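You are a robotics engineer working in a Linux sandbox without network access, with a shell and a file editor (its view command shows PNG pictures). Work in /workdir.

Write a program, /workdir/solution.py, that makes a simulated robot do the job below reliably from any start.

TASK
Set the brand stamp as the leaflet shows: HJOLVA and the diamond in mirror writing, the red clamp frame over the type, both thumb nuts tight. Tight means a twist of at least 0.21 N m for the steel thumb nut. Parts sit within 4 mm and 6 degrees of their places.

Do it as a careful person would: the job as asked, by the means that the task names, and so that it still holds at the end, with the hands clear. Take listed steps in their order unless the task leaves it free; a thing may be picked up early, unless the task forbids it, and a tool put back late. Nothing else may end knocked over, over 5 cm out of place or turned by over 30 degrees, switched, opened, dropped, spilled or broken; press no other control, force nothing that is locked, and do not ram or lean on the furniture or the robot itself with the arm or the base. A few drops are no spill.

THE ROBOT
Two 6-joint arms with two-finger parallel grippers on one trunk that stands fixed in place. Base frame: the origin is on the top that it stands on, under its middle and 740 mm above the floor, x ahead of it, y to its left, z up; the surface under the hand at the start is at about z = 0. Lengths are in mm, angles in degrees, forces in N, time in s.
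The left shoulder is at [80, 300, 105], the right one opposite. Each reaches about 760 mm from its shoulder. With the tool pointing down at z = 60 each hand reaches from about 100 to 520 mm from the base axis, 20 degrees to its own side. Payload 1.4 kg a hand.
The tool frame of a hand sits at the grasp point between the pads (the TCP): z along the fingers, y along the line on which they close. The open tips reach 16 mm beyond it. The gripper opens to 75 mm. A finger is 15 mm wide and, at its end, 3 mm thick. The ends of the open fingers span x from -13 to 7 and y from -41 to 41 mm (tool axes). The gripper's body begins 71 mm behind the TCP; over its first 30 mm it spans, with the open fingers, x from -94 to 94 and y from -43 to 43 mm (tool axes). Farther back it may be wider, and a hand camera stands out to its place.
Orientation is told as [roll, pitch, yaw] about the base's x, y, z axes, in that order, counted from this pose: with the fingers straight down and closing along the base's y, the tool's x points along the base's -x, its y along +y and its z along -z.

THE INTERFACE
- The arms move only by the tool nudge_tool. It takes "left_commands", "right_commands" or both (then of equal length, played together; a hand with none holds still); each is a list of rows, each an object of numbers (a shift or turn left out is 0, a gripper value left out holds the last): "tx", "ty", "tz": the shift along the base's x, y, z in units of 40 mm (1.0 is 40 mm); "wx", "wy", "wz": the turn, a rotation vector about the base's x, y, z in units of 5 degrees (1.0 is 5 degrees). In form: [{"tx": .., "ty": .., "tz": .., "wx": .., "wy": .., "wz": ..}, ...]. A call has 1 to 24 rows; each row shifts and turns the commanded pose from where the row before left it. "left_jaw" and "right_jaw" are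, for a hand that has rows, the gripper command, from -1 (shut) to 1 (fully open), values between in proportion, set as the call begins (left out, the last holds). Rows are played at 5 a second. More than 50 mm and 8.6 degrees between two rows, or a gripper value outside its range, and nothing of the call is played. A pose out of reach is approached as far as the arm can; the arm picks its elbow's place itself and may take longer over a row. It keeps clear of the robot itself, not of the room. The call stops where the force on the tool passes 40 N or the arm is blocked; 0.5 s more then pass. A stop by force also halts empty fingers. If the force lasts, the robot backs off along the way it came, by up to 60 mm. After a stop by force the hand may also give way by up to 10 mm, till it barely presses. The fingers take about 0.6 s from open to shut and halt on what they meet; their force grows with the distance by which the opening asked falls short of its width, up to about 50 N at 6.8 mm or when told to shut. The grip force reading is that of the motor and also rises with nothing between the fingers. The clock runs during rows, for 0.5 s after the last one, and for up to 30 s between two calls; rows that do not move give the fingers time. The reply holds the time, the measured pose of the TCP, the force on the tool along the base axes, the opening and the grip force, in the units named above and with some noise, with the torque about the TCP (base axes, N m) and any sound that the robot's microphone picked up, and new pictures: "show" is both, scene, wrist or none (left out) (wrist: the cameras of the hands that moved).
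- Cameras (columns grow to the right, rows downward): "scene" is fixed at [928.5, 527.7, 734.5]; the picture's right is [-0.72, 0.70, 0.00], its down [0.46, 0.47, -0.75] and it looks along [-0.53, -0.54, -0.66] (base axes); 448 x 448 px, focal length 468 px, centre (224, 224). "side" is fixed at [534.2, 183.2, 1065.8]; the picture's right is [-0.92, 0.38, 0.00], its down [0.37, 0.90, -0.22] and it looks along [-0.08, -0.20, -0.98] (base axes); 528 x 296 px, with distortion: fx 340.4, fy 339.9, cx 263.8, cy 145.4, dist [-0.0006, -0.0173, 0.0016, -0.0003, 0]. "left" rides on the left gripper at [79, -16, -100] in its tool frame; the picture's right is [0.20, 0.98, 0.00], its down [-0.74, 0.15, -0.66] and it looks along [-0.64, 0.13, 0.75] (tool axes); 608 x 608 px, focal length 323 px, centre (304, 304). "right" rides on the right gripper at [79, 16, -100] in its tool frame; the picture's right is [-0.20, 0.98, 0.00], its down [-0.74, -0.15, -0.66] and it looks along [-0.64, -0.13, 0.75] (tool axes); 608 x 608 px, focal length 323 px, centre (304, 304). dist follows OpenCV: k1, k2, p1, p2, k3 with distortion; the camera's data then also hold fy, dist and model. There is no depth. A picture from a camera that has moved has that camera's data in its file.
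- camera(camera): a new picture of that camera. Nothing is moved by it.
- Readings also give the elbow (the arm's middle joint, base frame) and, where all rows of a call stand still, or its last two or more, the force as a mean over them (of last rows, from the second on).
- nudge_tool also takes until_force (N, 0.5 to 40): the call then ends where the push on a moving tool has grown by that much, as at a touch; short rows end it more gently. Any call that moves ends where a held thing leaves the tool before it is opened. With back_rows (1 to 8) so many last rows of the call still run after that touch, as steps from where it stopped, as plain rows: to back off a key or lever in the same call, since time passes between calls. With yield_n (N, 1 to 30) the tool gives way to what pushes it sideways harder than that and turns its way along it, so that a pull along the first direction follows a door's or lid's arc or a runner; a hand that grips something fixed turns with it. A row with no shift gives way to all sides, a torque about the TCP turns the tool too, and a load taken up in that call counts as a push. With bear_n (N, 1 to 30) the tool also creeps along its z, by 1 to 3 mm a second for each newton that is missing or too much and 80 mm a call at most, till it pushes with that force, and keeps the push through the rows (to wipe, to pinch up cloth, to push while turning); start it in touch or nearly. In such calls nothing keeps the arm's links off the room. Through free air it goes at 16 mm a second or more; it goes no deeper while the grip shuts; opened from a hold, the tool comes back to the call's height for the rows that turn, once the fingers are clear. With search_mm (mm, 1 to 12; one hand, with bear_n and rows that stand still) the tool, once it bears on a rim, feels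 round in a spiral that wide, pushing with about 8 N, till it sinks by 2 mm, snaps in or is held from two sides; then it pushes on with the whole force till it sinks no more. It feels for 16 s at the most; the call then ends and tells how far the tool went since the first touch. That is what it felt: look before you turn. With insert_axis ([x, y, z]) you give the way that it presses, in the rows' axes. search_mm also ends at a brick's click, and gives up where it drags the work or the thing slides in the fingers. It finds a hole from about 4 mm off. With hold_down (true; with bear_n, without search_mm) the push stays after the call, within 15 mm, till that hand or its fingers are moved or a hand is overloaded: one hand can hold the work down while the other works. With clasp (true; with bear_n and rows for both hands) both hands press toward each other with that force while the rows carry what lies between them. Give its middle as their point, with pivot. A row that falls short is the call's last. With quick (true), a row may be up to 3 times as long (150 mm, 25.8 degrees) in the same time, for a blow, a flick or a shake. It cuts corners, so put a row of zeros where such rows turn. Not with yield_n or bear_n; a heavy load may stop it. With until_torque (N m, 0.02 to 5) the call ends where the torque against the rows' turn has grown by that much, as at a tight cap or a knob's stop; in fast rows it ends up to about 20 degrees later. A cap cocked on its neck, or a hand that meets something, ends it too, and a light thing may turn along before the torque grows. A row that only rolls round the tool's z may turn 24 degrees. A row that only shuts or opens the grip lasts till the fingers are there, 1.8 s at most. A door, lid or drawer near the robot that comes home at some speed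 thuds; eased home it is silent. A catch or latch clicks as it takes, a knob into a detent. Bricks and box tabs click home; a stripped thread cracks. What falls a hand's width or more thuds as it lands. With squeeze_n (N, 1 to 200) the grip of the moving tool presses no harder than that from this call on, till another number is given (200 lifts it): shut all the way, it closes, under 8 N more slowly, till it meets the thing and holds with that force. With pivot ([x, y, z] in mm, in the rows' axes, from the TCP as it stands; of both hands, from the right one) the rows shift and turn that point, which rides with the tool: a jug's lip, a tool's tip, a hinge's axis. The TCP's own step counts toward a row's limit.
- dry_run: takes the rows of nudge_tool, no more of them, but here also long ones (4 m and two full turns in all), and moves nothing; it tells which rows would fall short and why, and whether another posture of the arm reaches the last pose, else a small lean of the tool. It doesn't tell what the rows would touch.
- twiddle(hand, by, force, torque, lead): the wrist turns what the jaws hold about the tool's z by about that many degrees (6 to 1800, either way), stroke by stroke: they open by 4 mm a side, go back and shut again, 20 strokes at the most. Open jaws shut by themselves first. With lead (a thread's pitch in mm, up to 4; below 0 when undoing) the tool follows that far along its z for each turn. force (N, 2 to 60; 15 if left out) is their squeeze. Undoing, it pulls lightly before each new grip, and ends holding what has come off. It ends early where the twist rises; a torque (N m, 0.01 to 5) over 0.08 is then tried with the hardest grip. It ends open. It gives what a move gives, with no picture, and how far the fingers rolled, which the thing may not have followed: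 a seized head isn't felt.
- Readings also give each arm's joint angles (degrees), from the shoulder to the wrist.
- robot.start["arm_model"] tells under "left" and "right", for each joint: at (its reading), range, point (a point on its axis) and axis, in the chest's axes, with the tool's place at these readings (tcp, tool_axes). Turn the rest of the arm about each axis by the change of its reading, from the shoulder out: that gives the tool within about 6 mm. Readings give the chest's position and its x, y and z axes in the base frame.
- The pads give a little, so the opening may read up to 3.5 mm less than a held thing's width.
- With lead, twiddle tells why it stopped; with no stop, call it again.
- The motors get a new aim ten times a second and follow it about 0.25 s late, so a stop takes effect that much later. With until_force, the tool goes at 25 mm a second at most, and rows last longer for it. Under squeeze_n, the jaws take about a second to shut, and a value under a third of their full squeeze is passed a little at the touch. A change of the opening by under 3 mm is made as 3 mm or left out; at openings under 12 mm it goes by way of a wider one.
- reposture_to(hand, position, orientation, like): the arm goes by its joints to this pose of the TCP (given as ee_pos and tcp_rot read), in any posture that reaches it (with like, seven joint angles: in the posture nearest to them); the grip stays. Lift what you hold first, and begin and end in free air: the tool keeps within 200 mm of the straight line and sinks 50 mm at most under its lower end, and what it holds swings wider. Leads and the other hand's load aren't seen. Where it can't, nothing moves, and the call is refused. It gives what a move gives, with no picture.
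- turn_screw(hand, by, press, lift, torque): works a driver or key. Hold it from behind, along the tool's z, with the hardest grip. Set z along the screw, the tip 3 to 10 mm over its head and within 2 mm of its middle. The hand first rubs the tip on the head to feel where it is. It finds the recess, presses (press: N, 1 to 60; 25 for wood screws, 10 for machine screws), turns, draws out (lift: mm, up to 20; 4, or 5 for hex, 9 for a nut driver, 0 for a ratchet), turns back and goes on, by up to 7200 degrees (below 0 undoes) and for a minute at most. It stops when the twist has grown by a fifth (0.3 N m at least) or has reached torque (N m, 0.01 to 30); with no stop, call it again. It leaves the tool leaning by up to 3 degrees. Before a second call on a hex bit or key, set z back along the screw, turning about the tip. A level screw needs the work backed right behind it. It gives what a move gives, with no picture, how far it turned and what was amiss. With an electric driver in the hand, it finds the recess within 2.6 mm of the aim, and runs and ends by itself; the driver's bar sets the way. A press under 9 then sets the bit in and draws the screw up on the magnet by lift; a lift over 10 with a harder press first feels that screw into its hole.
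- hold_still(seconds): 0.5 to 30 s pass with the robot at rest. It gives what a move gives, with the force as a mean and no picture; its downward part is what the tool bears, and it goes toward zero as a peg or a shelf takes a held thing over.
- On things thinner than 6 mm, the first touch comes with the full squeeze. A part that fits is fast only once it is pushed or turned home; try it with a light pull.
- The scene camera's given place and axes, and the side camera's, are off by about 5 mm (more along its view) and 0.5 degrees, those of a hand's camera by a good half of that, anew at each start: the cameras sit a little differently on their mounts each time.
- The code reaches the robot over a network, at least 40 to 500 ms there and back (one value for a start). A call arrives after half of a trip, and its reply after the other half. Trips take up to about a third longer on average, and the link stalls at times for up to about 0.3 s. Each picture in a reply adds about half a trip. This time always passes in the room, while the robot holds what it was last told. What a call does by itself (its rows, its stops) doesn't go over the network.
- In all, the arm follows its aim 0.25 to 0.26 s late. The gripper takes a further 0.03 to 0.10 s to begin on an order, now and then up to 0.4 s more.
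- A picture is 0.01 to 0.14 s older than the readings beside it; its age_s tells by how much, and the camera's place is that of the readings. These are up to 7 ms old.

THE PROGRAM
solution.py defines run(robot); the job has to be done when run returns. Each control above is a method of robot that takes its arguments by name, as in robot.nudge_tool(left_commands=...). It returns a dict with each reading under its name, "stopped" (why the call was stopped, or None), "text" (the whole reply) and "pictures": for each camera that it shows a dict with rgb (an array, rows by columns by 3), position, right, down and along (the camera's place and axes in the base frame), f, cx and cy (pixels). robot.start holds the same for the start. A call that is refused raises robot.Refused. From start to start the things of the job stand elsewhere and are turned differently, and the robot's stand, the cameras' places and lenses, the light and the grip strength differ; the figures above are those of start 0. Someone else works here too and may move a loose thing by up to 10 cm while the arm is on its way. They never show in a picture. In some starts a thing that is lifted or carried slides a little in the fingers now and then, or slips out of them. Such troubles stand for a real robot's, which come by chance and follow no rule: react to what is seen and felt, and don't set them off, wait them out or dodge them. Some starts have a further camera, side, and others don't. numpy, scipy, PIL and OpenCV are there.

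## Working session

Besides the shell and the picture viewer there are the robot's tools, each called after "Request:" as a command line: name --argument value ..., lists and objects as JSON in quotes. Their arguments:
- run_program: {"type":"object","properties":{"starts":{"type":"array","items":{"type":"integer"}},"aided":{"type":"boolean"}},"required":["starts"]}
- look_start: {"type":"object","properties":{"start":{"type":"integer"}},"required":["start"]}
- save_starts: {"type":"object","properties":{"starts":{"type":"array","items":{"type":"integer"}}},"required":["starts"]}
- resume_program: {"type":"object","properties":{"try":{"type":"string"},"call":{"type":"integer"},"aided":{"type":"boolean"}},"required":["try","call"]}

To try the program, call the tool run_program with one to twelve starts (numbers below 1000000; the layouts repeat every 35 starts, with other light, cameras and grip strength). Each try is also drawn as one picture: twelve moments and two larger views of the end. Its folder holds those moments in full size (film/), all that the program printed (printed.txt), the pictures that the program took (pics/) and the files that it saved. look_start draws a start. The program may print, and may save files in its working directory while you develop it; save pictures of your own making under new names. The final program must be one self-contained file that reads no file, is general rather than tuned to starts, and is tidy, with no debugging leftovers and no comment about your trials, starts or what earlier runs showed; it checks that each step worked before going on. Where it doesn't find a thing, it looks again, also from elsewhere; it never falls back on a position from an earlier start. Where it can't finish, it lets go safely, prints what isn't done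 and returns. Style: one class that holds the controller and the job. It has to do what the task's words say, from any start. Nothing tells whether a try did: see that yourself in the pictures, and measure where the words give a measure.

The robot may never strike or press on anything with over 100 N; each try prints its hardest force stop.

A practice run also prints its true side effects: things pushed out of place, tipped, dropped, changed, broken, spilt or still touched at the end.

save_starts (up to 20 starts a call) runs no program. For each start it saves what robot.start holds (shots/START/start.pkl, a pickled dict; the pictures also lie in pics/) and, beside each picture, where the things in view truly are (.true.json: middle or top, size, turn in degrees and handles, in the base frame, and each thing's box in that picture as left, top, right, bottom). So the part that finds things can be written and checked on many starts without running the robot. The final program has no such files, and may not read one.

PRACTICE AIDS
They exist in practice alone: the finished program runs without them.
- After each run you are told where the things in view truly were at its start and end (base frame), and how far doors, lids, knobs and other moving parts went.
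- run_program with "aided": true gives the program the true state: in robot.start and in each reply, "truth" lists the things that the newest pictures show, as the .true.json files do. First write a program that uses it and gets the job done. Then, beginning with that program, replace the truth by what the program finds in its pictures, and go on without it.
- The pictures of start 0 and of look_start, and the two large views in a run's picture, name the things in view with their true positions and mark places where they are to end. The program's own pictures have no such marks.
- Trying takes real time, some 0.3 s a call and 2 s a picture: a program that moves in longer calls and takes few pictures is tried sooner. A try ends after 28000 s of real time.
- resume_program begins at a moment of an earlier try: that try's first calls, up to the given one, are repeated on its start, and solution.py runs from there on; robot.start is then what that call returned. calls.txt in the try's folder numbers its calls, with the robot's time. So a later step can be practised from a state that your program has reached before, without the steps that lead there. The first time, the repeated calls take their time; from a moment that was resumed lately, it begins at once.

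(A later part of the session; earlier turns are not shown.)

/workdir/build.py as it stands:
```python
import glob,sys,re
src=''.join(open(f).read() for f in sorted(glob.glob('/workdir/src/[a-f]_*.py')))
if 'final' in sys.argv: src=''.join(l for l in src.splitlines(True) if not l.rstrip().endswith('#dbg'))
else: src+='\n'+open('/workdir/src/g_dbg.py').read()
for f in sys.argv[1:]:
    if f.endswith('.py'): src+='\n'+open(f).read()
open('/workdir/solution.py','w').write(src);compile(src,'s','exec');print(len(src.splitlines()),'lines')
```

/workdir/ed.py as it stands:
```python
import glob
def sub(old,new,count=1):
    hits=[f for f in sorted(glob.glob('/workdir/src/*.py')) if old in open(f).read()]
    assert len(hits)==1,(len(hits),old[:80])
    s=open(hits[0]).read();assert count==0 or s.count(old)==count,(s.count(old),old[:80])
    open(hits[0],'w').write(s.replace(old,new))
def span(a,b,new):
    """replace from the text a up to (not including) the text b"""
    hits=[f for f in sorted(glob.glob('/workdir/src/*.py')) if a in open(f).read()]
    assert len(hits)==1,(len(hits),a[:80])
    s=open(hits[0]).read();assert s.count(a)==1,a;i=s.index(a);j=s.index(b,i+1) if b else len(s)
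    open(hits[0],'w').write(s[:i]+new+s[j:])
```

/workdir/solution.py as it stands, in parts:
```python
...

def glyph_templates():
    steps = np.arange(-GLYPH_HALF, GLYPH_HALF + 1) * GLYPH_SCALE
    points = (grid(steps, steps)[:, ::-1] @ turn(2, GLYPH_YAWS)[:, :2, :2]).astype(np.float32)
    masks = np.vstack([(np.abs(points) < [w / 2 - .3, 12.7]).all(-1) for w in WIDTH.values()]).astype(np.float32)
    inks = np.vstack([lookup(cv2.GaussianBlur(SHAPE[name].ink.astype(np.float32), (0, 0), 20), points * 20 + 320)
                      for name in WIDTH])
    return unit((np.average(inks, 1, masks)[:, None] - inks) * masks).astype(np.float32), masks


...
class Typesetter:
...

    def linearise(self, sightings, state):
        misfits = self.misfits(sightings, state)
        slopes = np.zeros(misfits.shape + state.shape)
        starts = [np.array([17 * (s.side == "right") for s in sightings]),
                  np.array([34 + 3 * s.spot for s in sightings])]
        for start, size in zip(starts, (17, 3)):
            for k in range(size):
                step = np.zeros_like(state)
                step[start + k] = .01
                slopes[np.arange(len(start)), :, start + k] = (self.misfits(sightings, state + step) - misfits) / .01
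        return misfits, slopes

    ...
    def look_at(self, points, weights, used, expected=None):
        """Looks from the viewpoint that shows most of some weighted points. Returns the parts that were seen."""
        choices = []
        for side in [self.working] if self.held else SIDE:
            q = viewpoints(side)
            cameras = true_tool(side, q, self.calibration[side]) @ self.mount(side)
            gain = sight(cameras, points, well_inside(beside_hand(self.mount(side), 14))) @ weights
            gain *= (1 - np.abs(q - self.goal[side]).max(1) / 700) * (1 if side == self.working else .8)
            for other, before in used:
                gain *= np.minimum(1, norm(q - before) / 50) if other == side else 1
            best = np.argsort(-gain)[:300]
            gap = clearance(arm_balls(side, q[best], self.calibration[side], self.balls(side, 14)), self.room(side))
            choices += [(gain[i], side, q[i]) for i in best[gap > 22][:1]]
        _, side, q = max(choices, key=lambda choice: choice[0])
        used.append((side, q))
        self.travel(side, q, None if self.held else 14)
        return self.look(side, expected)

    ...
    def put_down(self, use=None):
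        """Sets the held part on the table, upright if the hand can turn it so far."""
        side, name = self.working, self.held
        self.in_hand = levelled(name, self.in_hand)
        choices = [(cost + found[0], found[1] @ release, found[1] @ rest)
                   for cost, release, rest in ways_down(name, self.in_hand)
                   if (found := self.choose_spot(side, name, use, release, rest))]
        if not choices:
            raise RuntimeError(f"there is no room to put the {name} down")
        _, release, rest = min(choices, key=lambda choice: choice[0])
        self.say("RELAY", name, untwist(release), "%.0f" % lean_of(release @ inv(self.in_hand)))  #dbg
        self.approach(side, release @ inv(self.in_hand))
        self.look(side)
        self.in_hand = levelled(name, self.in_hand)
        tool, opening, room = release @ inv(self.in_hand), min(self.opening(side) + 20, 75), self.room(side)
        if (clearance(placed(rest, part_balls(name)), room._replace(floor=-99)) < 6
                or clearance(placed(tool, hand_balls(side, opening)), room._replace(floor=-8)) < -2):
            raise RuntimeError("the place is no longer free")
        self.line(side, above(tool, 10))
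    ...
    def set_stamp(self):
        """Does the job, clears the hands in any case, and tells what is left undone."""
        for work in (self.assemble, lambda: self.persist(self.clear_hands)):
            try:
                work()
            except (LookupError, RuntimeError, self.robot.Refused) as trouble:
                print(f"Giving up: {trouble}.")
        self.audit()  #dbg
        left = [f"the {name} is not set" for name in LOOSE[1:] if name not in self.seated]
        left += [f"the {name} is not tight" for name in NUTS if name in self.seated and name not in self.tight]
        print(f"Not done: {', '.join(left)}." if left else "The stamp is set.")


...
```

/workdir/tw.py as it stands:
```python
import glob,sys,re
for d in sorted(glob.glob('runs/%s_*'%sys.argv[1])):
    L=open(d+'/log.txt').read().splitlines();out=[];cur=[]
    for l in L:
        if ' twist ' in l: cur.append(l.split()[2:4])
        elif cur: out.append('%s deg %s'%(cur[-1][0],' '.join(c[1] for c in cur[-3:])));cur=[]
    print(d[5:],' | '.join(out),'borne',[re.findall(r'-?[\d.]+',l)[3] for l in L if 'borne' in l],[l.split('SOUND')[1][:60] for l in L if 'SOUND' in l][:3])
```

Request:
run_program --starts '[210,211,212,213,214,215,216,217,218,219,220,221]' --aided false

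```text
start 210: the program ran to its end; ended at 1964 s after 957 calls; force stops 0; side effects: none; picture: runs/044_start210/film.png
truly, at the start (base frame, mm): stamp chase middle [644.0, -152.0, 20.0], turned -10.0 degrees; diamond type middle [263.0, -133.0, 18.0], turned 11.0 degrees; letter a type middle [594.0, 17.0, 18.0], turned -3.0 degrees; letter v type middle [550.0, 146.0, 18.0], turned -149.0 degrees; letter l type middle [37.0, -141.0, 18.0], turned -72.0 degrees; letter o type middle [656.0, 87.0, 18.0], turned -126.0 degrees; letter j type middle [403.0, -183.0, 18.0], turned 174.0 degrees; letter h type middle [367.0, -99.0, 18.0], turned -84.0 degrees; clamp frame middle [368.0, 87.0, 5.0], turned -1.0 degrees; steel thumb nut middle [474.0, -45.0, 6.0], turned -89.0 degrees; steel thumb nut middle [80.0, 0.0, 6.0], turned -148.0 degrees; leaflet middle [411.0, -351.0, 133.0], turned -177.0 degrees
truly, at the end (base frame, mm): stamp chase middle [397.0, -114.0, 20.0], turned -13.0 degrees; diamond type middle [323.0, -97.0, 28.0], turned -13.0 degrees; letter a type middle [346.0, -102.0, 28.0], turned -13.0 degrees; letter v type middle [373.0, -108.0, 28.0], turned -13.0 degrees; letter l type middle [396.0, -114.0, 28.0], turned -13.0 degrees; letter o type middle [420.0, -120.0, 28.0], turned 167.0 degrees; letter j type middle [444.0, -125.0, 28.0], turned -14.0 degrees; letter h type middle [466.0, -130.0, 28.0], turned 166.0 degrees; clamp frame middle [396.0, -114.0, 23.0], turned -14.0 degrees; steel thumb nut middle [514.0, -142.0, 33.0], turned -104.0 degrees; steel thumb nut middle [280.0, -86.0, 33.0], turned 10.0 degrees; leaflet middle [411.0, -351.0, 133.0], turned -177.0 degrees; trial roll middle [-100.0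, -390.0, 49.0], turned 140.0 degrees
Trying again: the right arm was stopped: stopped in row 9 (right hand): the held thing left the tool; the commanded pose is now the measured one.
Trying again: the right hand would come too close to the robot.
The stamp is set.

start 211: the program ran to its end; ended at 1337 s after 671 calls; force stops 0; side effects: none; picture: runs/044_start211/film.png
truly, at the start (base frame, mm): stamp chase middle [382.0, 43.0, 20.0], turned -90.0 degrees; diamond type middle [333.0, -362.0, 18.0], turned -162.0 degrees; letter a type middle [447.0, -221.0, 18.0], turned 70.0 degrees; letter v type middle [373.0, 314.0, 18.0], turned -141.0 degrees; letter l type middle [193.0, -100.0, 18.0], turned 11.0 degrees; letter o type middle [266.0, 228.0, 18.0], turned 29.0 degrees; letter j type middle [478.0, -9.0, 18.0], turned 32.0 degrees; letter h type middle [422.0, 411.0, 18.0], turned -152.0 degrees; clamp frame middle [138.0, 94.0, 5.0], turned 3.0 degrees; steel thumb nut middle [395.0, 253.0, 6.0], turned 80.0 degrees; steel thumb nut middle [229.0, 13.0, 6.0], turned 83.0 degrees; trial roll middle [690.0, -500.0, 49.0], turned -130.0 degrees; leaflet middle [657.0, 20.0, 133.0], turned -88.0 degrees
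truly, at the end (base frame, mm): stamp chase middle [382.0, 43.0, 20.0], turned -90.0 degrees; diamond type middle [382.0, 119.0, 28.0], turned -90.0 degrees; letter a type middle [382.0, 96.0, 28.0], turned -90.0 degrees; letter v type middle [382.0, 68.0, 28.0], turned -90.0 degrees; letter l type middle [381.0, 44.0, 28.0], turned -90.0 degrees; letter o type middle [381.0, 19.0, 28.0], turned -90.0 degrees; letter j type middle [381.0, -5.0, 28.0], turned -90.0 degrees; clamp frame middle [381.0, 43.0, 23.0], turned 90.0 degrees; steel thumb nut middle [382.0, 163.0, 33.0], turned 60.0 degrees; steel thumb nut middle [382.0, -77.0, 33.0], turned 54.0 degrees
The stamp is set.

start 212: the program ran to its end; ended at 1312 s after 679 calls; force stops 0; side effects: none; picture: runs/044_start212/film.png
truly, at the start (base frame, mm): stamp chase middle [394.0, 69.0, 20.0], turned -104.0 degrees; diamond type middle [522.0, -272.0, 18.0], turned -174.0 degrees; letter a type middle [396.0, -156.0, 18.0], turned 30.0 degrees; letter v type middle [308.0, 320.0, 18.0], turned -150.0 degrees; letter l type middle [270.0, -275.0, 18.0], turned -60.0 degrees; letter o type middle [514.0, 51.0, 18.0], turned 23.0 degrees; letter j type middle [161.0, 38.0, 18.0], turned -109.0 degrees; letter h type middle [374.0, 277.0, 18.0], turned 160.0 degrees; clamp frame middle [270.0, 1.0, 5.0], turned 91.0 degrees; steel thumb nut middle [416.0, 389.0, 6.0], turned 24.0 degrees; steel thumb nut middle [340.0, -169.0, 6.0], turned -106.0 degrees; leaflet middle [649.0, 109.0, 133.0], turned -90.0 degrees; trial roll middle [690.0, -500.0, 49.0], turned -130.0 degrees
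truly, at the end (base frame, mm): stamp chase middle [394.0, 69.0, 20.0], turned -104.0 degrees; diamond type middle [412.0, 143.0, 28.0], turned -104.0 degrees; letter a type middle [407.0, 120.0, 28.0], turned -104.0 degrees; letter v type middle [400.0, 93.0, 28.0], turned -104.0 degrees; letter l type middle [394.0, 70.0, 28.0], turned -104.0 degrees; letter o type middle [387.0, 46.0, 28.0], turned 76.0 degrees; letter j type middle [381.0, 23.0, 28.0], turned -104.0 degrees; letter h type middle [376.0, 1.0, 28.0], turned 75.0 degrees; clamp frame middle [393.0, 69.0, 23.0], turned 76.0 degrees; steel thumb nut middle [424.0, 185.0, 33.0], turned -32.0 degrees; steel thumb nut middle [364.0, -47.0, 33.0], turned -103.0 degrees; leaflet middle [649.0, 109.0, 133.0], turned -90.0 degrees
The stamp is set.

start 213: the program ran to its end; ended at 1522 s after 763 calls; force stops 0; side effects: none; picture: runs/044_start213/film.png
truly, at the start (base frame, mm): stamp chase middle [659.0, 14.0, 20.0], turned 0.0 degrees; diamond type middle [438.0, -39.0, 18.0], turned -40.0 degrees; letter a type middle [359.0, -159.0, 18.0], turned 90.0 degrees; letter v type middle [565.0, -192.0, 18.0], turned 90.0 degrees; letter l type middle [189.0, -114.0, 18.0], turned -115.0 degrees; letter o type middle [522.0, -119.0, 18.0], turned -151.0 degrees; letter j type middle [152.0, -2.0, 18.0], turned 7.0 degrees; letter h type middle [477.0, -205.0, 18.0], turned 80.0 degrees; clamp frame middle [247.0, 93.0, 5.0], turned -170.0 degrees; steel thumb nut middle [474.0, 20.0, 6.0], turned 103.0 degrees; steel thumb nut middle [274.0, -27.0, 6.0], turned -165.0 degrees; leaflet middle [444.0, -352.0, 133.0], turned -177.0 degrees
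truly, at the end (base frame, mm): stamp chase middle [378.0, 124.0, 20.0], turned -22.0 degrees; diamond type middle [308.0, 152.0, 28.0], turned -22.0 degrees; letter a type middle [330.0, 144.0, 28.0], turned -22.0 degrees; letter v type middle [355.0, 134.0, 28.0], turned -22.0 degrees; letter l type middle [377.0, 124.0, 28.0], turned -22.0 degrees; letter o type middle [401.0, 115.0, 28.0], turned -22.0 degrees; letter j type middle [423.0, 106.0, 28.0], turned -22.0 degrees; letter h type middle [444.0, 97.0, 28.0], turned 158.0 degrees; clamp frame middle [379.0, 124.0, 23.0], turned 158.0 degrees; steel thumb nut middle [267.0, 169.0, 33.0], turned 116.0 degrees; steel thumb nut middle [489.0, 78.0, 33.0], turned -138.0 degrees; leaflet middle [444.0, -352.0, 133.0], turned -177.0 degrees; trial roll middle [-100.0, -390.0, 49.0], turned 140.0 degrees
The stamp is set.

start 214: the program ran to its end; ended at 1571 s after 731 calls; force stops 0; side effects: none; picture: runs/044_start214/film.png
truly, at the start (base frame, mm): stamp chase middle [323.0, 69.0, 20.0], turned -96.0 degrees; diamond type middle [480.0, -113.0, 18.0], turned -116.0 degrees; letter a type middle [131.0, -28.0, 18.0], turned 92.0 degrees; letter v type middle [450.0, 219.0, 18.0], turned 147.0 degrees; letter l type middle [257.0, -133.0, 18.0], turned 89.0 degrees; letter o type middle [344.0, 479.0, 18.0], turned -51.0 degrees; letter j type middle [447.0, -4.0, 18.0], turned 53.0 degrees; letter h type middle [160.0, 365.0, 18.0], turned -56.0 degrees; clamp frame middle [215.0, 100.0, 5.0], turned -90.0 degrees; steel thumb nut middle [427.0, 149.0, 6.0], turned -117.0 degrees; steel thumb nut middle [333.0, -118.0, 6.0], turned -60.0 degrees; leaflet middle [591.0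, 145.0, 133.0], turned -89.0 degrees; trial roll middle [640.0, -450.0, 49.0], turned -130.0 degrees
truly, at the end (base frame, mm): stamp chase middle [323.0, 69.0, 20.0], turned -96.0 degrees; diamond type middle [331.0, 144.0, 28.0], turned -96.0 degrees; letter a type middle [329.0, 121.0, 28.0], turned -96.0 degrees; letter v type middle [326.0, 93.0, 28.0], turned -96.0 degrees; letter l type middle [323.0, 70.0, 28.0], turned -96.0 degrees; letter o type middle [320.0, 45.0, 28.0], turned -96.0 degrees; letter j type middle [318.0, 21.0, 28.0], turned -96.0 degrees; letter h type middle [315.0, -2.0, 28.0], turned 84.0 degrees; clamp frame middle [322.0, 69.0, 23.0], turned -96.0 degrees; steel thumb nut middle [336.0, 188.0, 33.0], turned -120.0 degrees; steel thumb nut middle [310.0, -51.0, 33.0], turned -49.0 degrees; leaflet middle [591.0, 145.0, 133.0], turned -89.0 degrees; trial roll middle [640.0, -450.0, 49.0], turned -130.0 degrees
The stamp is set.

start 215: the program ran to its end; ended at 1242 s after 661 calls; force stops 0; side effects: none; picture: runs/044_start215/film.png
truly, at the start (base frame, mm): stamp chase middle [397.0, 107.0, 20.0], turned -94.0 degrees; diamond type middle [315.0, -132.0, 18.0], turned 168.0 degrees; letter a type middle [450.0, -196.0, 18.0], turned 150.0 degrees; letter v type middle [355.0, 469.0, 18.0], turned 71.0 degrees; letter l type middle [425.0, -137.0, 18.0], turned -71.0 degrees; letter o type middle [436.0, 357.0, 18.0], turned 73.0 degrees; letter j type middle [233.0, -108.0, 18.0], turned 64.0 degrees; letter h type middle [480.0, 292.0, 18.0], turned -14.0 degrees; clamp frame middle [212.0, 207.0, 5.0], turned 116.0 degrees; steel thumb nut middle [238.0, 404.0, 6.0], turned -88.0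 degrees; steel thumb nut middle [304.0, -33.0, 6.0], turned 86.0 degrees; trial roll middle [690.0, -400.0, 49.0], turned -130.0 degrees
truly, at the end (base frame, mm): stamp chase middle [397.0, 107.0, 20.0], turned -94.0 degrees; diamond type middle [402.0, 183.0, 28.0], turned 86.0 degrees; letter a type middle [400.0, 159.0, 28.0], turned -94.0 degrees; letter v type middle [399.0, 132.0, 28.0], turned -94.0 degrees; letter l type middle [397.0, 108.0, 28.0], turned -94.0 degrees; letter o type middle [395.0, 83.0, 28.0], turned -94.0 degrees; letter j type middle [394.0, 59.0, 28.0], turned -94.0 degrees; letter h type middle [392.0, 36.0, 28.0], turned -94.0 degrees; clamp frame middle [397.0, 107.0, 23.0], turned -94.0 degrees; steel thumb nut middle [405.0, 226.0, 33.0], turned -50.0 degrees; steel thumb nut middle [389.0, -13.0, 33.0], turned 46.0 degrees; leaflet middle [639.0, 169.0, 133.0], turned -93.0 degrees
Trying again: the fingers did not get hold of the nut 2.
The stamp is set.

start 216: the program ran to its end; ended at 1475 s after 688 calls; force stops 0; side effects: none; picture: runs/044_start216/film.png
truly, at the start (base frame, mm): stamp chase middle [380.0, 50.0, 20.0], turned -90.0 degrees; diamond type middle [266.0, -260.0, 18.0], turned -70.0 degrees; letter a type middle [434.0, -257.0, 18.0], turned 130.0 degrees; letter v type middle [295.0, 182.0, 18.0], turned 155.0 degrees; letter l type middle [332.0, -306.0, 18.0], turned -96.0 degrees; letter o type middle [292.0, 436.0, 18.0], turned 149.0 degrees; letter j type middle [429.0, -143.0, 18.0], turned 175.0 degrees; letter h type middle [494.0, 80.0, 18.0], turned -2.0 degrees; clamp frame middle [136.0, 90.0, 5.0], turned -92.0 degrees; steel thumb nut middle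 [482.0, 158.0, 6.0], turned -22.0 degrees; steel thumb nut middle [229.0, -32.0, 6.0], turned 117.0 degrees; leaflet middle [638.0, 63.0, 133.0], turned -93.0 degrees; trial roll middle [690.0, -500.0, 49.0], turned -130.0 degrees
truly, at the end (base frame, mm): stamp chase middle [380.0, 50.0, 20.0], turned -90.0 degrees; diamond type middle [380.0, 126.0, 28.0], turned -90.0 degrees; letter a type middle [380.0, 103.0, 28.0], turned -90.0 degrees; letter v type middle [380.0, 75.0, 28.0], turned -90.0 degrees; letter l type middle [380.0, 51.0, 28.0], turned -90.0 degrees; letter o type middle [380.0, 26.0, 28.0], turned 90.0 degrees; letter j type middle [380.0, 2.0, 28.0], turned -90.0 degrees; letter h type middle [380.0, -20.0, 28.0], turned -90.0 degrees; clamp frame middle [379.0, 50.0, 23.0], turned -90.0 degrees; steel thumb nut middle [380.0, 170.0, 33.0], turned -38.0 degrees; steel thumb nut middle [380.0, -70.0, 33.0], turned 68.0 degrees
Trying again: the O was not seen under the hand.
The stamp is set.

start 217: the program ran to its end; ended at 1298 s after 704 calls; force stops 0; side effects: none; picture: runs/044_start217/film.png
truly, at the start (base frame, mm): stamp chase middle [401.0, 241.0, 20.0], turned -92.0 degrees; diamond type middle [184.0, 120.0, 18.0], turned 176.0 degrees; letter a type middle [165.0, -92.0, 18.0], turned -175.0 degrees; letter v type middle [156.0, 412.0, 18.0], turned -150.0 degrees; letter l type middle [238.0, -41.0, 18.0], turned 81.0 degrees; letter o type middle [403.0, 502.0, 18.0], turned 108.0 degrees; letter j type middle [399.0, -111.0, 18.0], turned 102.0 degrees; letter h type middle [459.0, 495.0, 18.0], turned 151.0 degrees; clamp frame middle [292.0, 221.0, 5.0], turned -87.0 degrees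; steel thumb nut middle [310.0, 416.0, 6.0], turned 151.0 degrees; steel thumb nut middle [222.0, 243.0, 6.0], turned -174.0 degrees; trial roll middle [690.0, -350.0, 49.0], turned -130.0 degrees
truly, at the end (base frame, mm): stamp chase middle [401.0, 241.0, 20.0], turned -92.0 degrees; diamond type middle [404.0, 317.0, 28.0], turned 88.0 degrees; letter a type middle [403.0, 294.0, 28.0], turned -92.0 degrees; letter v type middle [402.0, 266.0, 28.0], turned -92.0 degrees; letter l type middle [401.0, 242.0, 28.0], turned -92.0 degrees; letter o type middle [399.0, 217.0, 28.0], turned -92.0 degrees; letter j type middle [398.0, 193.0, 28.0], turned -92.0 degrees; letter h type middle [397.0, 171.0, 28.0], turned 88.0 degrees; clamp frame middle [400.0, 242.0, 23.0], turned 88.0 degrees; steel thumb nut middle [406.0, 361.0, 33.0], turned 101.0 degrees; steel thumb nut middle [395.0, 121.0, 33.0], turned 86.0 degrees; leaflet middle [571.0, 191.0, 133.0], turned -86.0 degrees
Trying again: the nut 2 does not sit in the fingers as it should.
The stamp is set.

start 218: the program ran to its end; ended at 1360 s after 606 calls; force stops 0; side effects: none; picture: runs/044_start218/film.png
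truly, at the start (base frame, mm): stamp chase middle [170.0, 29.0, 20.0], turned -110.0 degrees; diamond type middle [311.0, -224.0, 18.0], turned 126.0 degrees; letter a type middle [498.0, -282.0, 18.0], turned 153.0 degrees; letter v type middle [279.0, 365.0, 18.0], turned -102.0 degrees; letter l type middle [400.0, -141.0, 18.0], turned 47.0 degrees; letter o type middle [168.0, 391.0, 18.0], turned -48.0 degrees; letter j type middle [373.0, -218.0, 18.0], turned 118.0 degrees; letter h type middle [341.0, 220.0, 18.0], turned 59.0 degrees; clamp frame middle [362.0, 42.0, 5.0], turned -72.0 degrees; steel thumb nut middle [371.0, 362.0, 6.0], turned -112.0 degrees; steel thumb nut middle [180.0, -241.0, 6.0], turned 77.0 degrees; leaflet middle [638.0, 96.0, 133.0], turned -85.0 degrees; trial roll middle [690.0, -500.0, 49.0], turned -130.0 degrees
truly, at the end (base frame, mm): stamp chase middle [170.0, 29.0, 20.0], turned -110.0 degrees; diamond type middle [196.0, 101.0, 28.0], turned -110.0 degrees; letter a type middle [188.0, 79.0, 28.0], turned -110.0 degrees; letter v type middle [179.0, 53.0, 28.0], turned -110.0 degrees; letter l type middle [171.0, 31.0, 28.0], turned -110.0 degrees; letter o type middle [163.0, 7.0, 28.0], turned -110.0 degrees; letter j type middle [154.0, -16.0, 28.0], turned -110.0 degrees; letter h type middle [147.0, -37.0, 28.0], turned -109.0 degrees; clamp frame middle [170.0, 29.0, 23.0], turned -110.0 degrees; steel thumb nut middle [211.0, 143.0, 33.0], turned 171.0 degrees; steel thumb nut middle [130.0, -84.0, 33.0], turned 42.0 degrees; leaflet middle [638.0, 96.0, 133.0], turned -85.0 degrees
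The stamp is set.

start 219: the program ran to its end; ended at 1475 s after 739 calls; force stops 0; side effects: none; picture: runs/044_start219/film.png
truly, at the start (base frame, mm): stamp chase middle [387.0, 56.0, 20.0], turned 89.0 degrees; diamond type middle [173.0, -14.0, 18.0], turned 66.0 degrees; letter a type middle [301.0, -131.0, 18.0], turned -129.0 degrees; letter v type middle [321.0, 408.0, 18.0], turned 102.0 degrees; letter l type middle [463.0, -101.0, 18.0], turned 73.0 degrees; letter o type middle [479.0, 7.0, 18.0], turned -153.0 degrees; letter j type middle [174.0, -120.0, 18.0], turned -47.0 degrees; letter h type middle [497.0, 156.0, 18.0], turned 72.0 degrees; clamp frame middle [190.0, 224.0, 5.0], turned 91.0 degrees; steel thumb nut middle [300.0, 66.0, 6.0], turned 53.0 degrees; steel thumb nut middle [493.0, -185.0, 6.0], turned 107.0 degrees; leaflet middle [649.0, 97.0, 133.0], turned -92.0 degrees; trial roll middle [690.0, -500.0, 49.0], turned -130.0 degrees
truly, at the end (base frame, mm): stamp chase middle [387.0, 56.0, 20.0], turned 89.0 degrees; diamond type middle [386.0, -21.0, 28.0], turned 89.0 degrees; letter a type middle [386.0, 3.0, 28.0], turned 89.0 degrees; letter v type middle [386.0, 30.0, 28.0], turned 89.0 degrees; letter l type middle [386.0, 54.0, 28.0], turned 89.0 degrees; letter o type middle [387.0, 79.0, 28.0], turned -91.0 degrees; letter j type middle [387.0, 103.0, 28.0], turned 89.0 degrees; letter h type middle [388.0, 126.0, 28.0], turned 90.0 degrees; clamp frame middle [386.0, 56.0, 23.0], turned 89.0 degrees; steel thumb nut middle [388.0, 176.0, 33.0], turned 55.0 degrees; steel thumb nut middle [386.0, -64.0, 33.0], turned 112.0 degrees; leaflet middle [649.0, 97.0, 133.0], turned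 -92.0 degrees
The stamp is set.

start 220: the program ran to its end; ended at 1929 s after 832 calls; force stops 0; side effects: none; picture: runs/044_start220/film.png
truly, at the start (base frame, mm): stamp chase middle [306.0, 83.0, 20.0], turned -10.0 degrees; diamond type middle [609.0, 161.0, 18.0], turned -134.0 degrees; letter a type middle [491.0, 114.0, 18.0], turned -154.0 degrees; letter v type middle [123.0, -9.0, 18.0], turned 56.0 degrees; letter l type middle [662.0, 88.0, 18.0], turned -136.0 degrees; letter o type middle [406.0, -121.0, 18.0], turned 29.0 degrees; letter j type middle [467.0, 197.0, 18.0], turned -175.0 degrees; letter h type middle [113.0, 86.0, 18.0], turned -18.0 degrees; clamp frame middle [376.0, -34.0, 5.0], turned -1.0 degrees; steel thumb nut middle [297.0, 187.0, 6.0], turned -18.0 degrees; steel thumb nut middle [461.0, -179.0, 6.0], turned -131.0 degrees; leaflet middle [478.0, 340.0, 133.0], turned -4.0 degrees
truly, at the end (base frame, mm): stamp chase middle [306.0, 82.0, 20.0], turned -10.0 degrees; diamond type middle [231.0, 96.0, 28.0], turned 170.0 degrees; letter a type middle [254.0, 92.0, 28.0], turned -10.0 degrees; letter v type middle [281.0, 87.0, 28.0], turned -10.0 degrees; letter l type middle [305.0, 83.0, 28.0], turned -10.0 degrees; letter o type middle [329.0, 79.0, 28.0], turned 170.0 degrees; letter j type middle [353.0, 75.0, 28.0], turned -10.0 degrees; letter h type middle [375.0, 71.0, 28.0], turned -10.0 degrees; clamp frame middle [305.0, 83.0, 23.0], turned -10.0 degrees; steel thumb nut middle [187.0, 103.0, 33.0], turned -68.0 degrees; steel thumb nut middle [424.0, 62.0, 33.0], turned -104.0 degrees; leaflet middle [478.0, 340.0, 133.0], turned -4.0 degrees
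Trying again: the left arm was stopped: stopped in row 16 (left hand): the held thing left the tool; the commanded pose is now the measured one.
Trying again: the left arm was stopped: stopped in row 9 (left hand): the held thing left the tool; the commanded pose is now the measured one.
Trying again: the left arm was stopped: stopped in row 9 (left hand): the held thing left the tool; the commanded pose is now the measured one.
Trying again: the J was not seen under the hand.
The stamp is set.

start 221: the program ran to its end; ended at 1288 s after 651 calls; force stops 0; side effects: none; picture: runs/044_start221/film.png
truly, at the start (base frame, mm): stamp chase middle [412.0, 20.0, 20.0], turned 81.0 degrees; diamond type middle [268.0, -130.0, 18.0], turned -153.0 degrees; letter a type middle [420.0, -251.0, 18.0], turned -48.0 degrees; letter v type middle [388.0, 377.0, 18.0], turned 148.0 degrees; letter l type middle [328.0, -228.0, 18.0], turned -140.0 degrees; letter o type middle [386.0, 252.0, 18.0], turned -37.0 degrees; letter j type middle [198.0, -81.0, 18.0], turned 153.0 degrees; letter h type middle [462.0, 270.0, 18.0], turned -6.0 degrees; clamp frame middle [273.0, 122.0, 5.0], turned -95.0 degrees; steel thumb nut middle [172.0, 323.0, 6.0], turned 74.0 degrees; steel thumb nut middle [157.0, 8.0, 6.0], turned 116.0 degrees; leaflet middle [614.0, 17.0, 133.0], turned -86.0 degrees; trial roll middle [690.0, -500.0, 49.0], turned -130.0 degrees
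truly, at the end (base frame, mm): stamp chase middle [412.0, 20.0, 20.0], turned 81.0 degrees; diamond type middle [400.0, -55.0, 28.0], turned -99.0 degrees; letter a type middle [403.0, -32.0, 28.0], turned 81.0 degrees; letter v type middle [408.0, -5.0, 28.0], turned 81.0 degrees; letter l type middle [412.0, 19.0, 28.0], turned 81.0 degrees; letter o type middle [416.0, 43.0, 28.0], turned -99.0 degrees; letter j type middle [419.0, 67.0, 28.0], turned 81.0 degrees; letter h type middle [423.0, 89.0, 28.0], turned -99.0 degrees; clamp frame middle [411.0, 20.0, 23.0], turned -99.0 degrees; steel thumb nut middle [432.0, 138.0, 33.0], turned -134.0 degrees; steel thumb nut middle [393.0, -99.0, 33.0], turned 70.0 degrees
The stamp is set.
```

```bash
cd /workdir && python3 tw.py 044; grep "seat H" runs/044_start211/log.txt; grep -B12 -A8 "TROUBLE" runs/044_start215/log.txt | cut -c1-130; grep "seat frame" runs/044_start211/log.txt | tail -1
```

```text
044_start210 60.2 deg 0.41 0.39 0.37 | 35.6 deg 0.38 0.41 0.46 borne ['33.4', '33.4'] []
044_start211 17.2 deg 0.39 0.41 0.44 | 18.6 deg 0.34 0.36 0.44 borne ['33.9', '33.7'] []
044_start212 16.0 deg 0.42 0.43 0.46 | 15.6 deg 0.40 0.41 0.46 borne ['33.9', '33.3'] []
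044_start213 19.3 deg 0.43 0.41 0.47 | 15.9 deg 0.36 0.38 0.44 borne ['34.1', '34.1'] []
044_start214 21.8 deg 0.40 0.42 0.46 | 15.6 deg 0.37 0.39 0.45 borne ['34.', '34.2'] []
044_start215 17.6 deg 0.40 0.42 0.48 | 18.1 deg 0.41 0.41 0.43 borne ['34.3', '33.7'] []
044_start216 17.2 deg 0.38 0.40 0.44 | 31.6 deg 0.39 0.36 0.43 borne ['34.2', '34.3'] []
044_start217 24.1 deg 0.42 0.41 0.43 | 16.2 deg 0.36 0.39 0.43 borne ['34.1', '34.1'] []
044_start218 24.4 deg 0.39 0.41 0.43 | 20.4 deg 0.40 0.40 0.43 borne ['33.9', '33.7'] []
044_start219 18.9 deg 0.40 0.42 0.43 | 17.0 deg 0.39 0.42 0.46 borne ['33.9', '34.3'] []
044_start220 16.9 deg 0.40 0.33 0.44 | 16.8 deg 0.36 0.40 0.46 borne ['33.5', '34.4'] []
044_start221 17.8 deg 0.39 0.43 0.46 | 21.4 deg 0.41 0.41 0.47 borne ['34.2', '33.4'] []
 589   seat H [-2.1  0.2 -1.7  0.2  0.4  0.1] ray 2.7
 654   seat H [ 0.1  0.  -1.9 -0.   0.4 -0.2] ray 1.8
 934   chase [-0.3  0.4  0.7] -0.00 52
 934   seat nut 2 [ 4.2  4.9 -5.8  1.2 -0.8  0. ] ray 8.7
 934 STROKE nut 2 18.4 ['right', 10, np.int64(584), np.int64(408)]
 946 look right
 946   saw chase q 0.91 n 43 s 69 
 946   chase [-0.1  0.5  0.7] -0.14 42
 964   stroke 0 [0.12, -0.02, 0.06] [-1.1 -0.8  0.8 -0.  -0.3 -0.6]
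 982   stroke 1 [-0.07, 0.1, 0.11] [-1.3 -0.7  0.7 -0.3 -0.6 -0.9]
 999   stroke 2 [-0.08, 0.12, 0.1] [-1.9 -0.6 -3.  -0.4 -0.5 -0.9]
1020   stroke 3 [0.08, 0.02, 0.05] [-2.4 -0.6 -1.5  0.1 -0.4 -0.7]
1038   stroke 4 [0.07, 0.0, 0.07] [-1.2 -0.7  1.4  0.2 -0.2 -0.7]
1058   stroke 5 [-0.06, 0.11, 0.07] [-1.2 -1.   0.3 -0.1 -0.8 -0.8]
1069 TROUBLE the fingers did not get hold of the nut 2
1069 CHECKPOINT 574 nut 2
1073 STROKE nut 2 20.2 ['right', 10, np.int64(576), np.int64(408)]
1077 look right
1077   saw chase q 0.96 n 45 s 9 
1077   chase [0.9 0.2 1.2] -0.09 44
1091   stroke 0 [0.15, -0.1, 0.05] [-0.1 -1.  -1.1  0.4  0.  -0.4]
1109   stroke 1 [0.08, -0.03, 0.04] [-0.4 -1.5  2.   0.2 -0.1 -0.5]
1125   stroke 2 [0.14, -0.12, 0.07] [-0.2 -1.4 -0.9  0.1  0.  -0.5]
 654   seat frame [-3.   1.   0.2  4.  -0.2  0.2] ray -2.2
```

```bash
cd /workdir && cat > p32.py <<'EOF'
from ed import *
sub('''        _, side, q = max(choices, key=lambda choice: choice[0])
        used.append''','''        if not choices:
            raise RuntimeError("there is no clear place to look from")
        _, side, q = max(choices, key=lambda choice: choice[0])
        used.append''')
sub('''            except (LookupError, RuntimeError, self.robot.Refused) as trouble:
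                print(f"Giving up''','''            except Exception as trouble:
                print(f"Giving up''')
sub('''def glyph_templates():
''','''def glyph_templates():
    """Each type's face at each yaw, as seen from above, and the masks of these faces."""
''')
sub('''    def linearise(self, sightings, state):
''','''    def linearise(self, sightings, state):
        """The misfits, and their slopes with respect to the calibration and the map."""
''')
EOF
python3 p32.py && python3 build.py final && cp -r src src_v13 && cp solution.py final_v13.py && awk 'length>120' solution.py | wc -l; python3 unused.py; grep -n "open(\|pickle\|truth\|dbg\|\.say\|import \|imread\|imwrite\|np\.load" solution.py; echo; grep -n "#" solution.py | cut -c1-170; grep -n "^class \|print(" solution.py; tail -42 solution.py
```

```text
2493 lines
0
unused global run
unused method __init__
unused local tipping_effort _name
unused local tipping_effort _side
no docstring: ['__init__']
7:from collections import namedtuple
8:from contextlib import suppress
9:from functools import partial
11:import cv2
12:import numpy as np
13:from numpy.lib.stride_tricks import sliding_window_view
14:from scipy.spatial.transform import Rotation

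17:# ---------------------------------------------------------------- poses (4 x 4, mm and degrees)
84:# ---------------------------------------------------------------- the arms
95:STIFFNESS = np.radians([80, 80, 80, 10, 10, 10])          # N m a degree
96:FRICTION = np.array([.36, .3, 1.1, .82, .87, .73])        # degrees by which a joint trails its aim
98:DROOP = np.array([0, .025, .03, .2, 1, 0])                # degrees a N m that the readings show
99:BEND = np.array([0, .04, .04, .42, 1.22, .19])            # degrees a N m that they do not show
102:# An arm's calibration: joint zeros (6), shift (3) and tilt (2) of its foot, shift (3) and turn (3) of its camera.
188:# ---------------------------------------------------------------- the parts
192:WIDTH = {"diamond": 18, "A": 29, "V": 26, "L": 22, "O": 28, "J": 20, "H": 25}      # in the leaflet's order
195:FOOT, FACE, GLYPH_TOP = 17, 34.5, 36                     # a type: half its foot's length, and its heights
196:WAIST, BACK_TILT = 21, 98.8                              # where it is held, and its tilt when it lies on its back
200:OVER = shift(z=12) @ turn(0, 180)                        # turns a nut onto its other face
317:# ---------------------------------------------------------------- fitting a part's edges to a wrist picture
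320:# A fit's quality and creases are the shares of its outline and of its inner edges that the picture shows.
334:TINT_BOOST = np.float32(2.4 * np.eye(3) - .63)           # weighs tint more than brightness
464:# ---------------------------------------------------------------- finding things in a wrist picture
690:        slides = np.arange(-24, 25, 2) * (lean_of(inv(in_hand)) < 42)      # seen end-on, it shows no slide
749:# ---------------------------------------------------------------- finding the leaflet
750:# The darker panels of its print: from and to along its foot, from and to up its slope, and how dark.
806:# ---------------------------------------------------------------- keeping clear of things
807:POLE, POLE_RADIUS, POLE_FOOT = np.array([-10, 0]), 32, (56, 70)          # the trunk's mast and its foot
808:PLATE = np.array([36, 100, 40])                                          # half sizes of the plate under an arm
811:# Balls (x, y, z, radius) that fill the hand and the arm's links.
938:# ---------------------------------------------------------------- ways to hold a part and to look at the table
939:HOVER, PAD = 62, 11                                      # the fingers touch a part PAD beyond the tool's origin
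943:Grip = namedtuple("Grip", "tool width skew cost")        # tables with one row for each way to hold a part
1081:# ---------------------------------------------------------------- the job
1083:RELEASE = {"frame": 68, **dict.fromkeys(NUTS, 37)}       # the opening that lets a fitted part go
1084:TWIST, LEAST_TWIST = .43, .34                            # N m: aimed at, and enough if the pads slip
1097:        self.held, self.in_hand = None, None      # the part in the working hand, and its pose in the tool's frame
1098:        self.spots, self.guesses = [], []         # every place (x, y, yaw) where a part has been seen standing
1099:        self.spot = {}                            # for each part on the table, which of these it stands at
1100:        self.seated = {}                          # for each part in the stamp, its pose on the chase
1101:        self.astray = {}                          # for each part that neither stands nor sits right, its pose
1102:        self.last_at, self.glimpsed = {}, {}      # where lost parts were last, and where they seem to be
1103:        self.confirmed = None                     # the part that a good view has just shown in its place
1104:        self.hand_checked = False                 # whether the newest picture has shown how the held part sits
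1105:        self.regrip = False                       # whether the held part has to be stood on the table and taken anew
1106:        self.in_doubt = False                     # whether the parts in the stamp have to be looked over
1107:        self.misses = dict.fromkeys(LOOSE, 0)     # how often fitting each part has failed
1108:        self.lane = []                            # boxes round the room that has to stay free for the next move
1113:        self.target, self.failures = None, []     # the arm and tool pose last aimed for, and those that went wrong
1115:    # ------------------------------------------------------------ moving an arm
1236:    # ------------------------------------------------------------ finding a way
1316:    # ------------------------------------------------------------ the map
1428:    # ------------------------------------------------------------ looking
1730:    # ------------------------------------------------------------ choosing a grip
1824:    # ------------------------------------------------------------ taking and putting down
1923:    # ------------------------------------------------------------ bringing things within reach
2086:    # ------------------------------------------------------------ fitting the parts
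2214:        doubt = ray * (ray @ up) + .25 * up                   # a picture tells least along its line of sight
2336:    # ------------------------------------------------------------ turning the nuts
2425:    # ------------------------------------------------------------ the whole job
755:def leaflet_print(step, blur):
769:    points, shade = leaflet_print(step, blur)
1089:class Typesetter:
2450:                print(f"Trying again: {trouble}.")
2486:                print(f"Giving up: {trouble}.")
2489:        print(f"Not done: {', '.join(left)}." if left else "The stamp is set.")
                failed = True
        raise LookupError(f"the {name or 'last step'} has failed too often")

    def clear_hands(self, _):
        self.recover()
        if self.held:
            self.put_down()
        self.park()
        return True

    def assemble(self):
        """The steps in the leaflet's order. Far nuts are drawn near while the frame is still free for that."""
        for side in SIDE:
            self.first[side] = self.joints(side), np.array(self.reply[side + "_ee_pos"])
            self.take_over(side)
        self.persist(self.survey, "survey")
        self.persist(self.draw_chase, "chase")
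        for name in WIDTH:
            self.persist(self.set_up_to, name)
        for name in NUTS:
            self.persist(self.draw_part, name)
        self.persist(self.set_up_to, "frame")
        self.search(NUTS)
        along = [(inv(self.pose("chase")) @ self.pose(name))[0, 3] for name in NUTS]
        self.stud = dict(zip(NUTS, (-STUD, STUD) if along[0] < along[1] else (STUD, -STUD)))
        for name in NUTS:
            self.persist(self.set_up_to, name)

    def set_stamp(self):
        """Does the job, clears the hands in any case, and tells what is left undone."""
        for work in (self.assemble, lambda: self.persist(self.clear_hands)):
            try:
                work()
            except Exception as trouble:
                print(f"Giving up: {trouble}.")
        left = [f"the {name} is not set" for name in LOOSE[1:] if name not in self.seated]
        left += [f"the {name} is not tight" for name in NUTS if name in self.seated and name not in self.tight]
        print(f"Not done: {', '.join(left)}." if left else "The stamp is set.")


def run(robot):
    Typesetter(robot).set_stamp()
```

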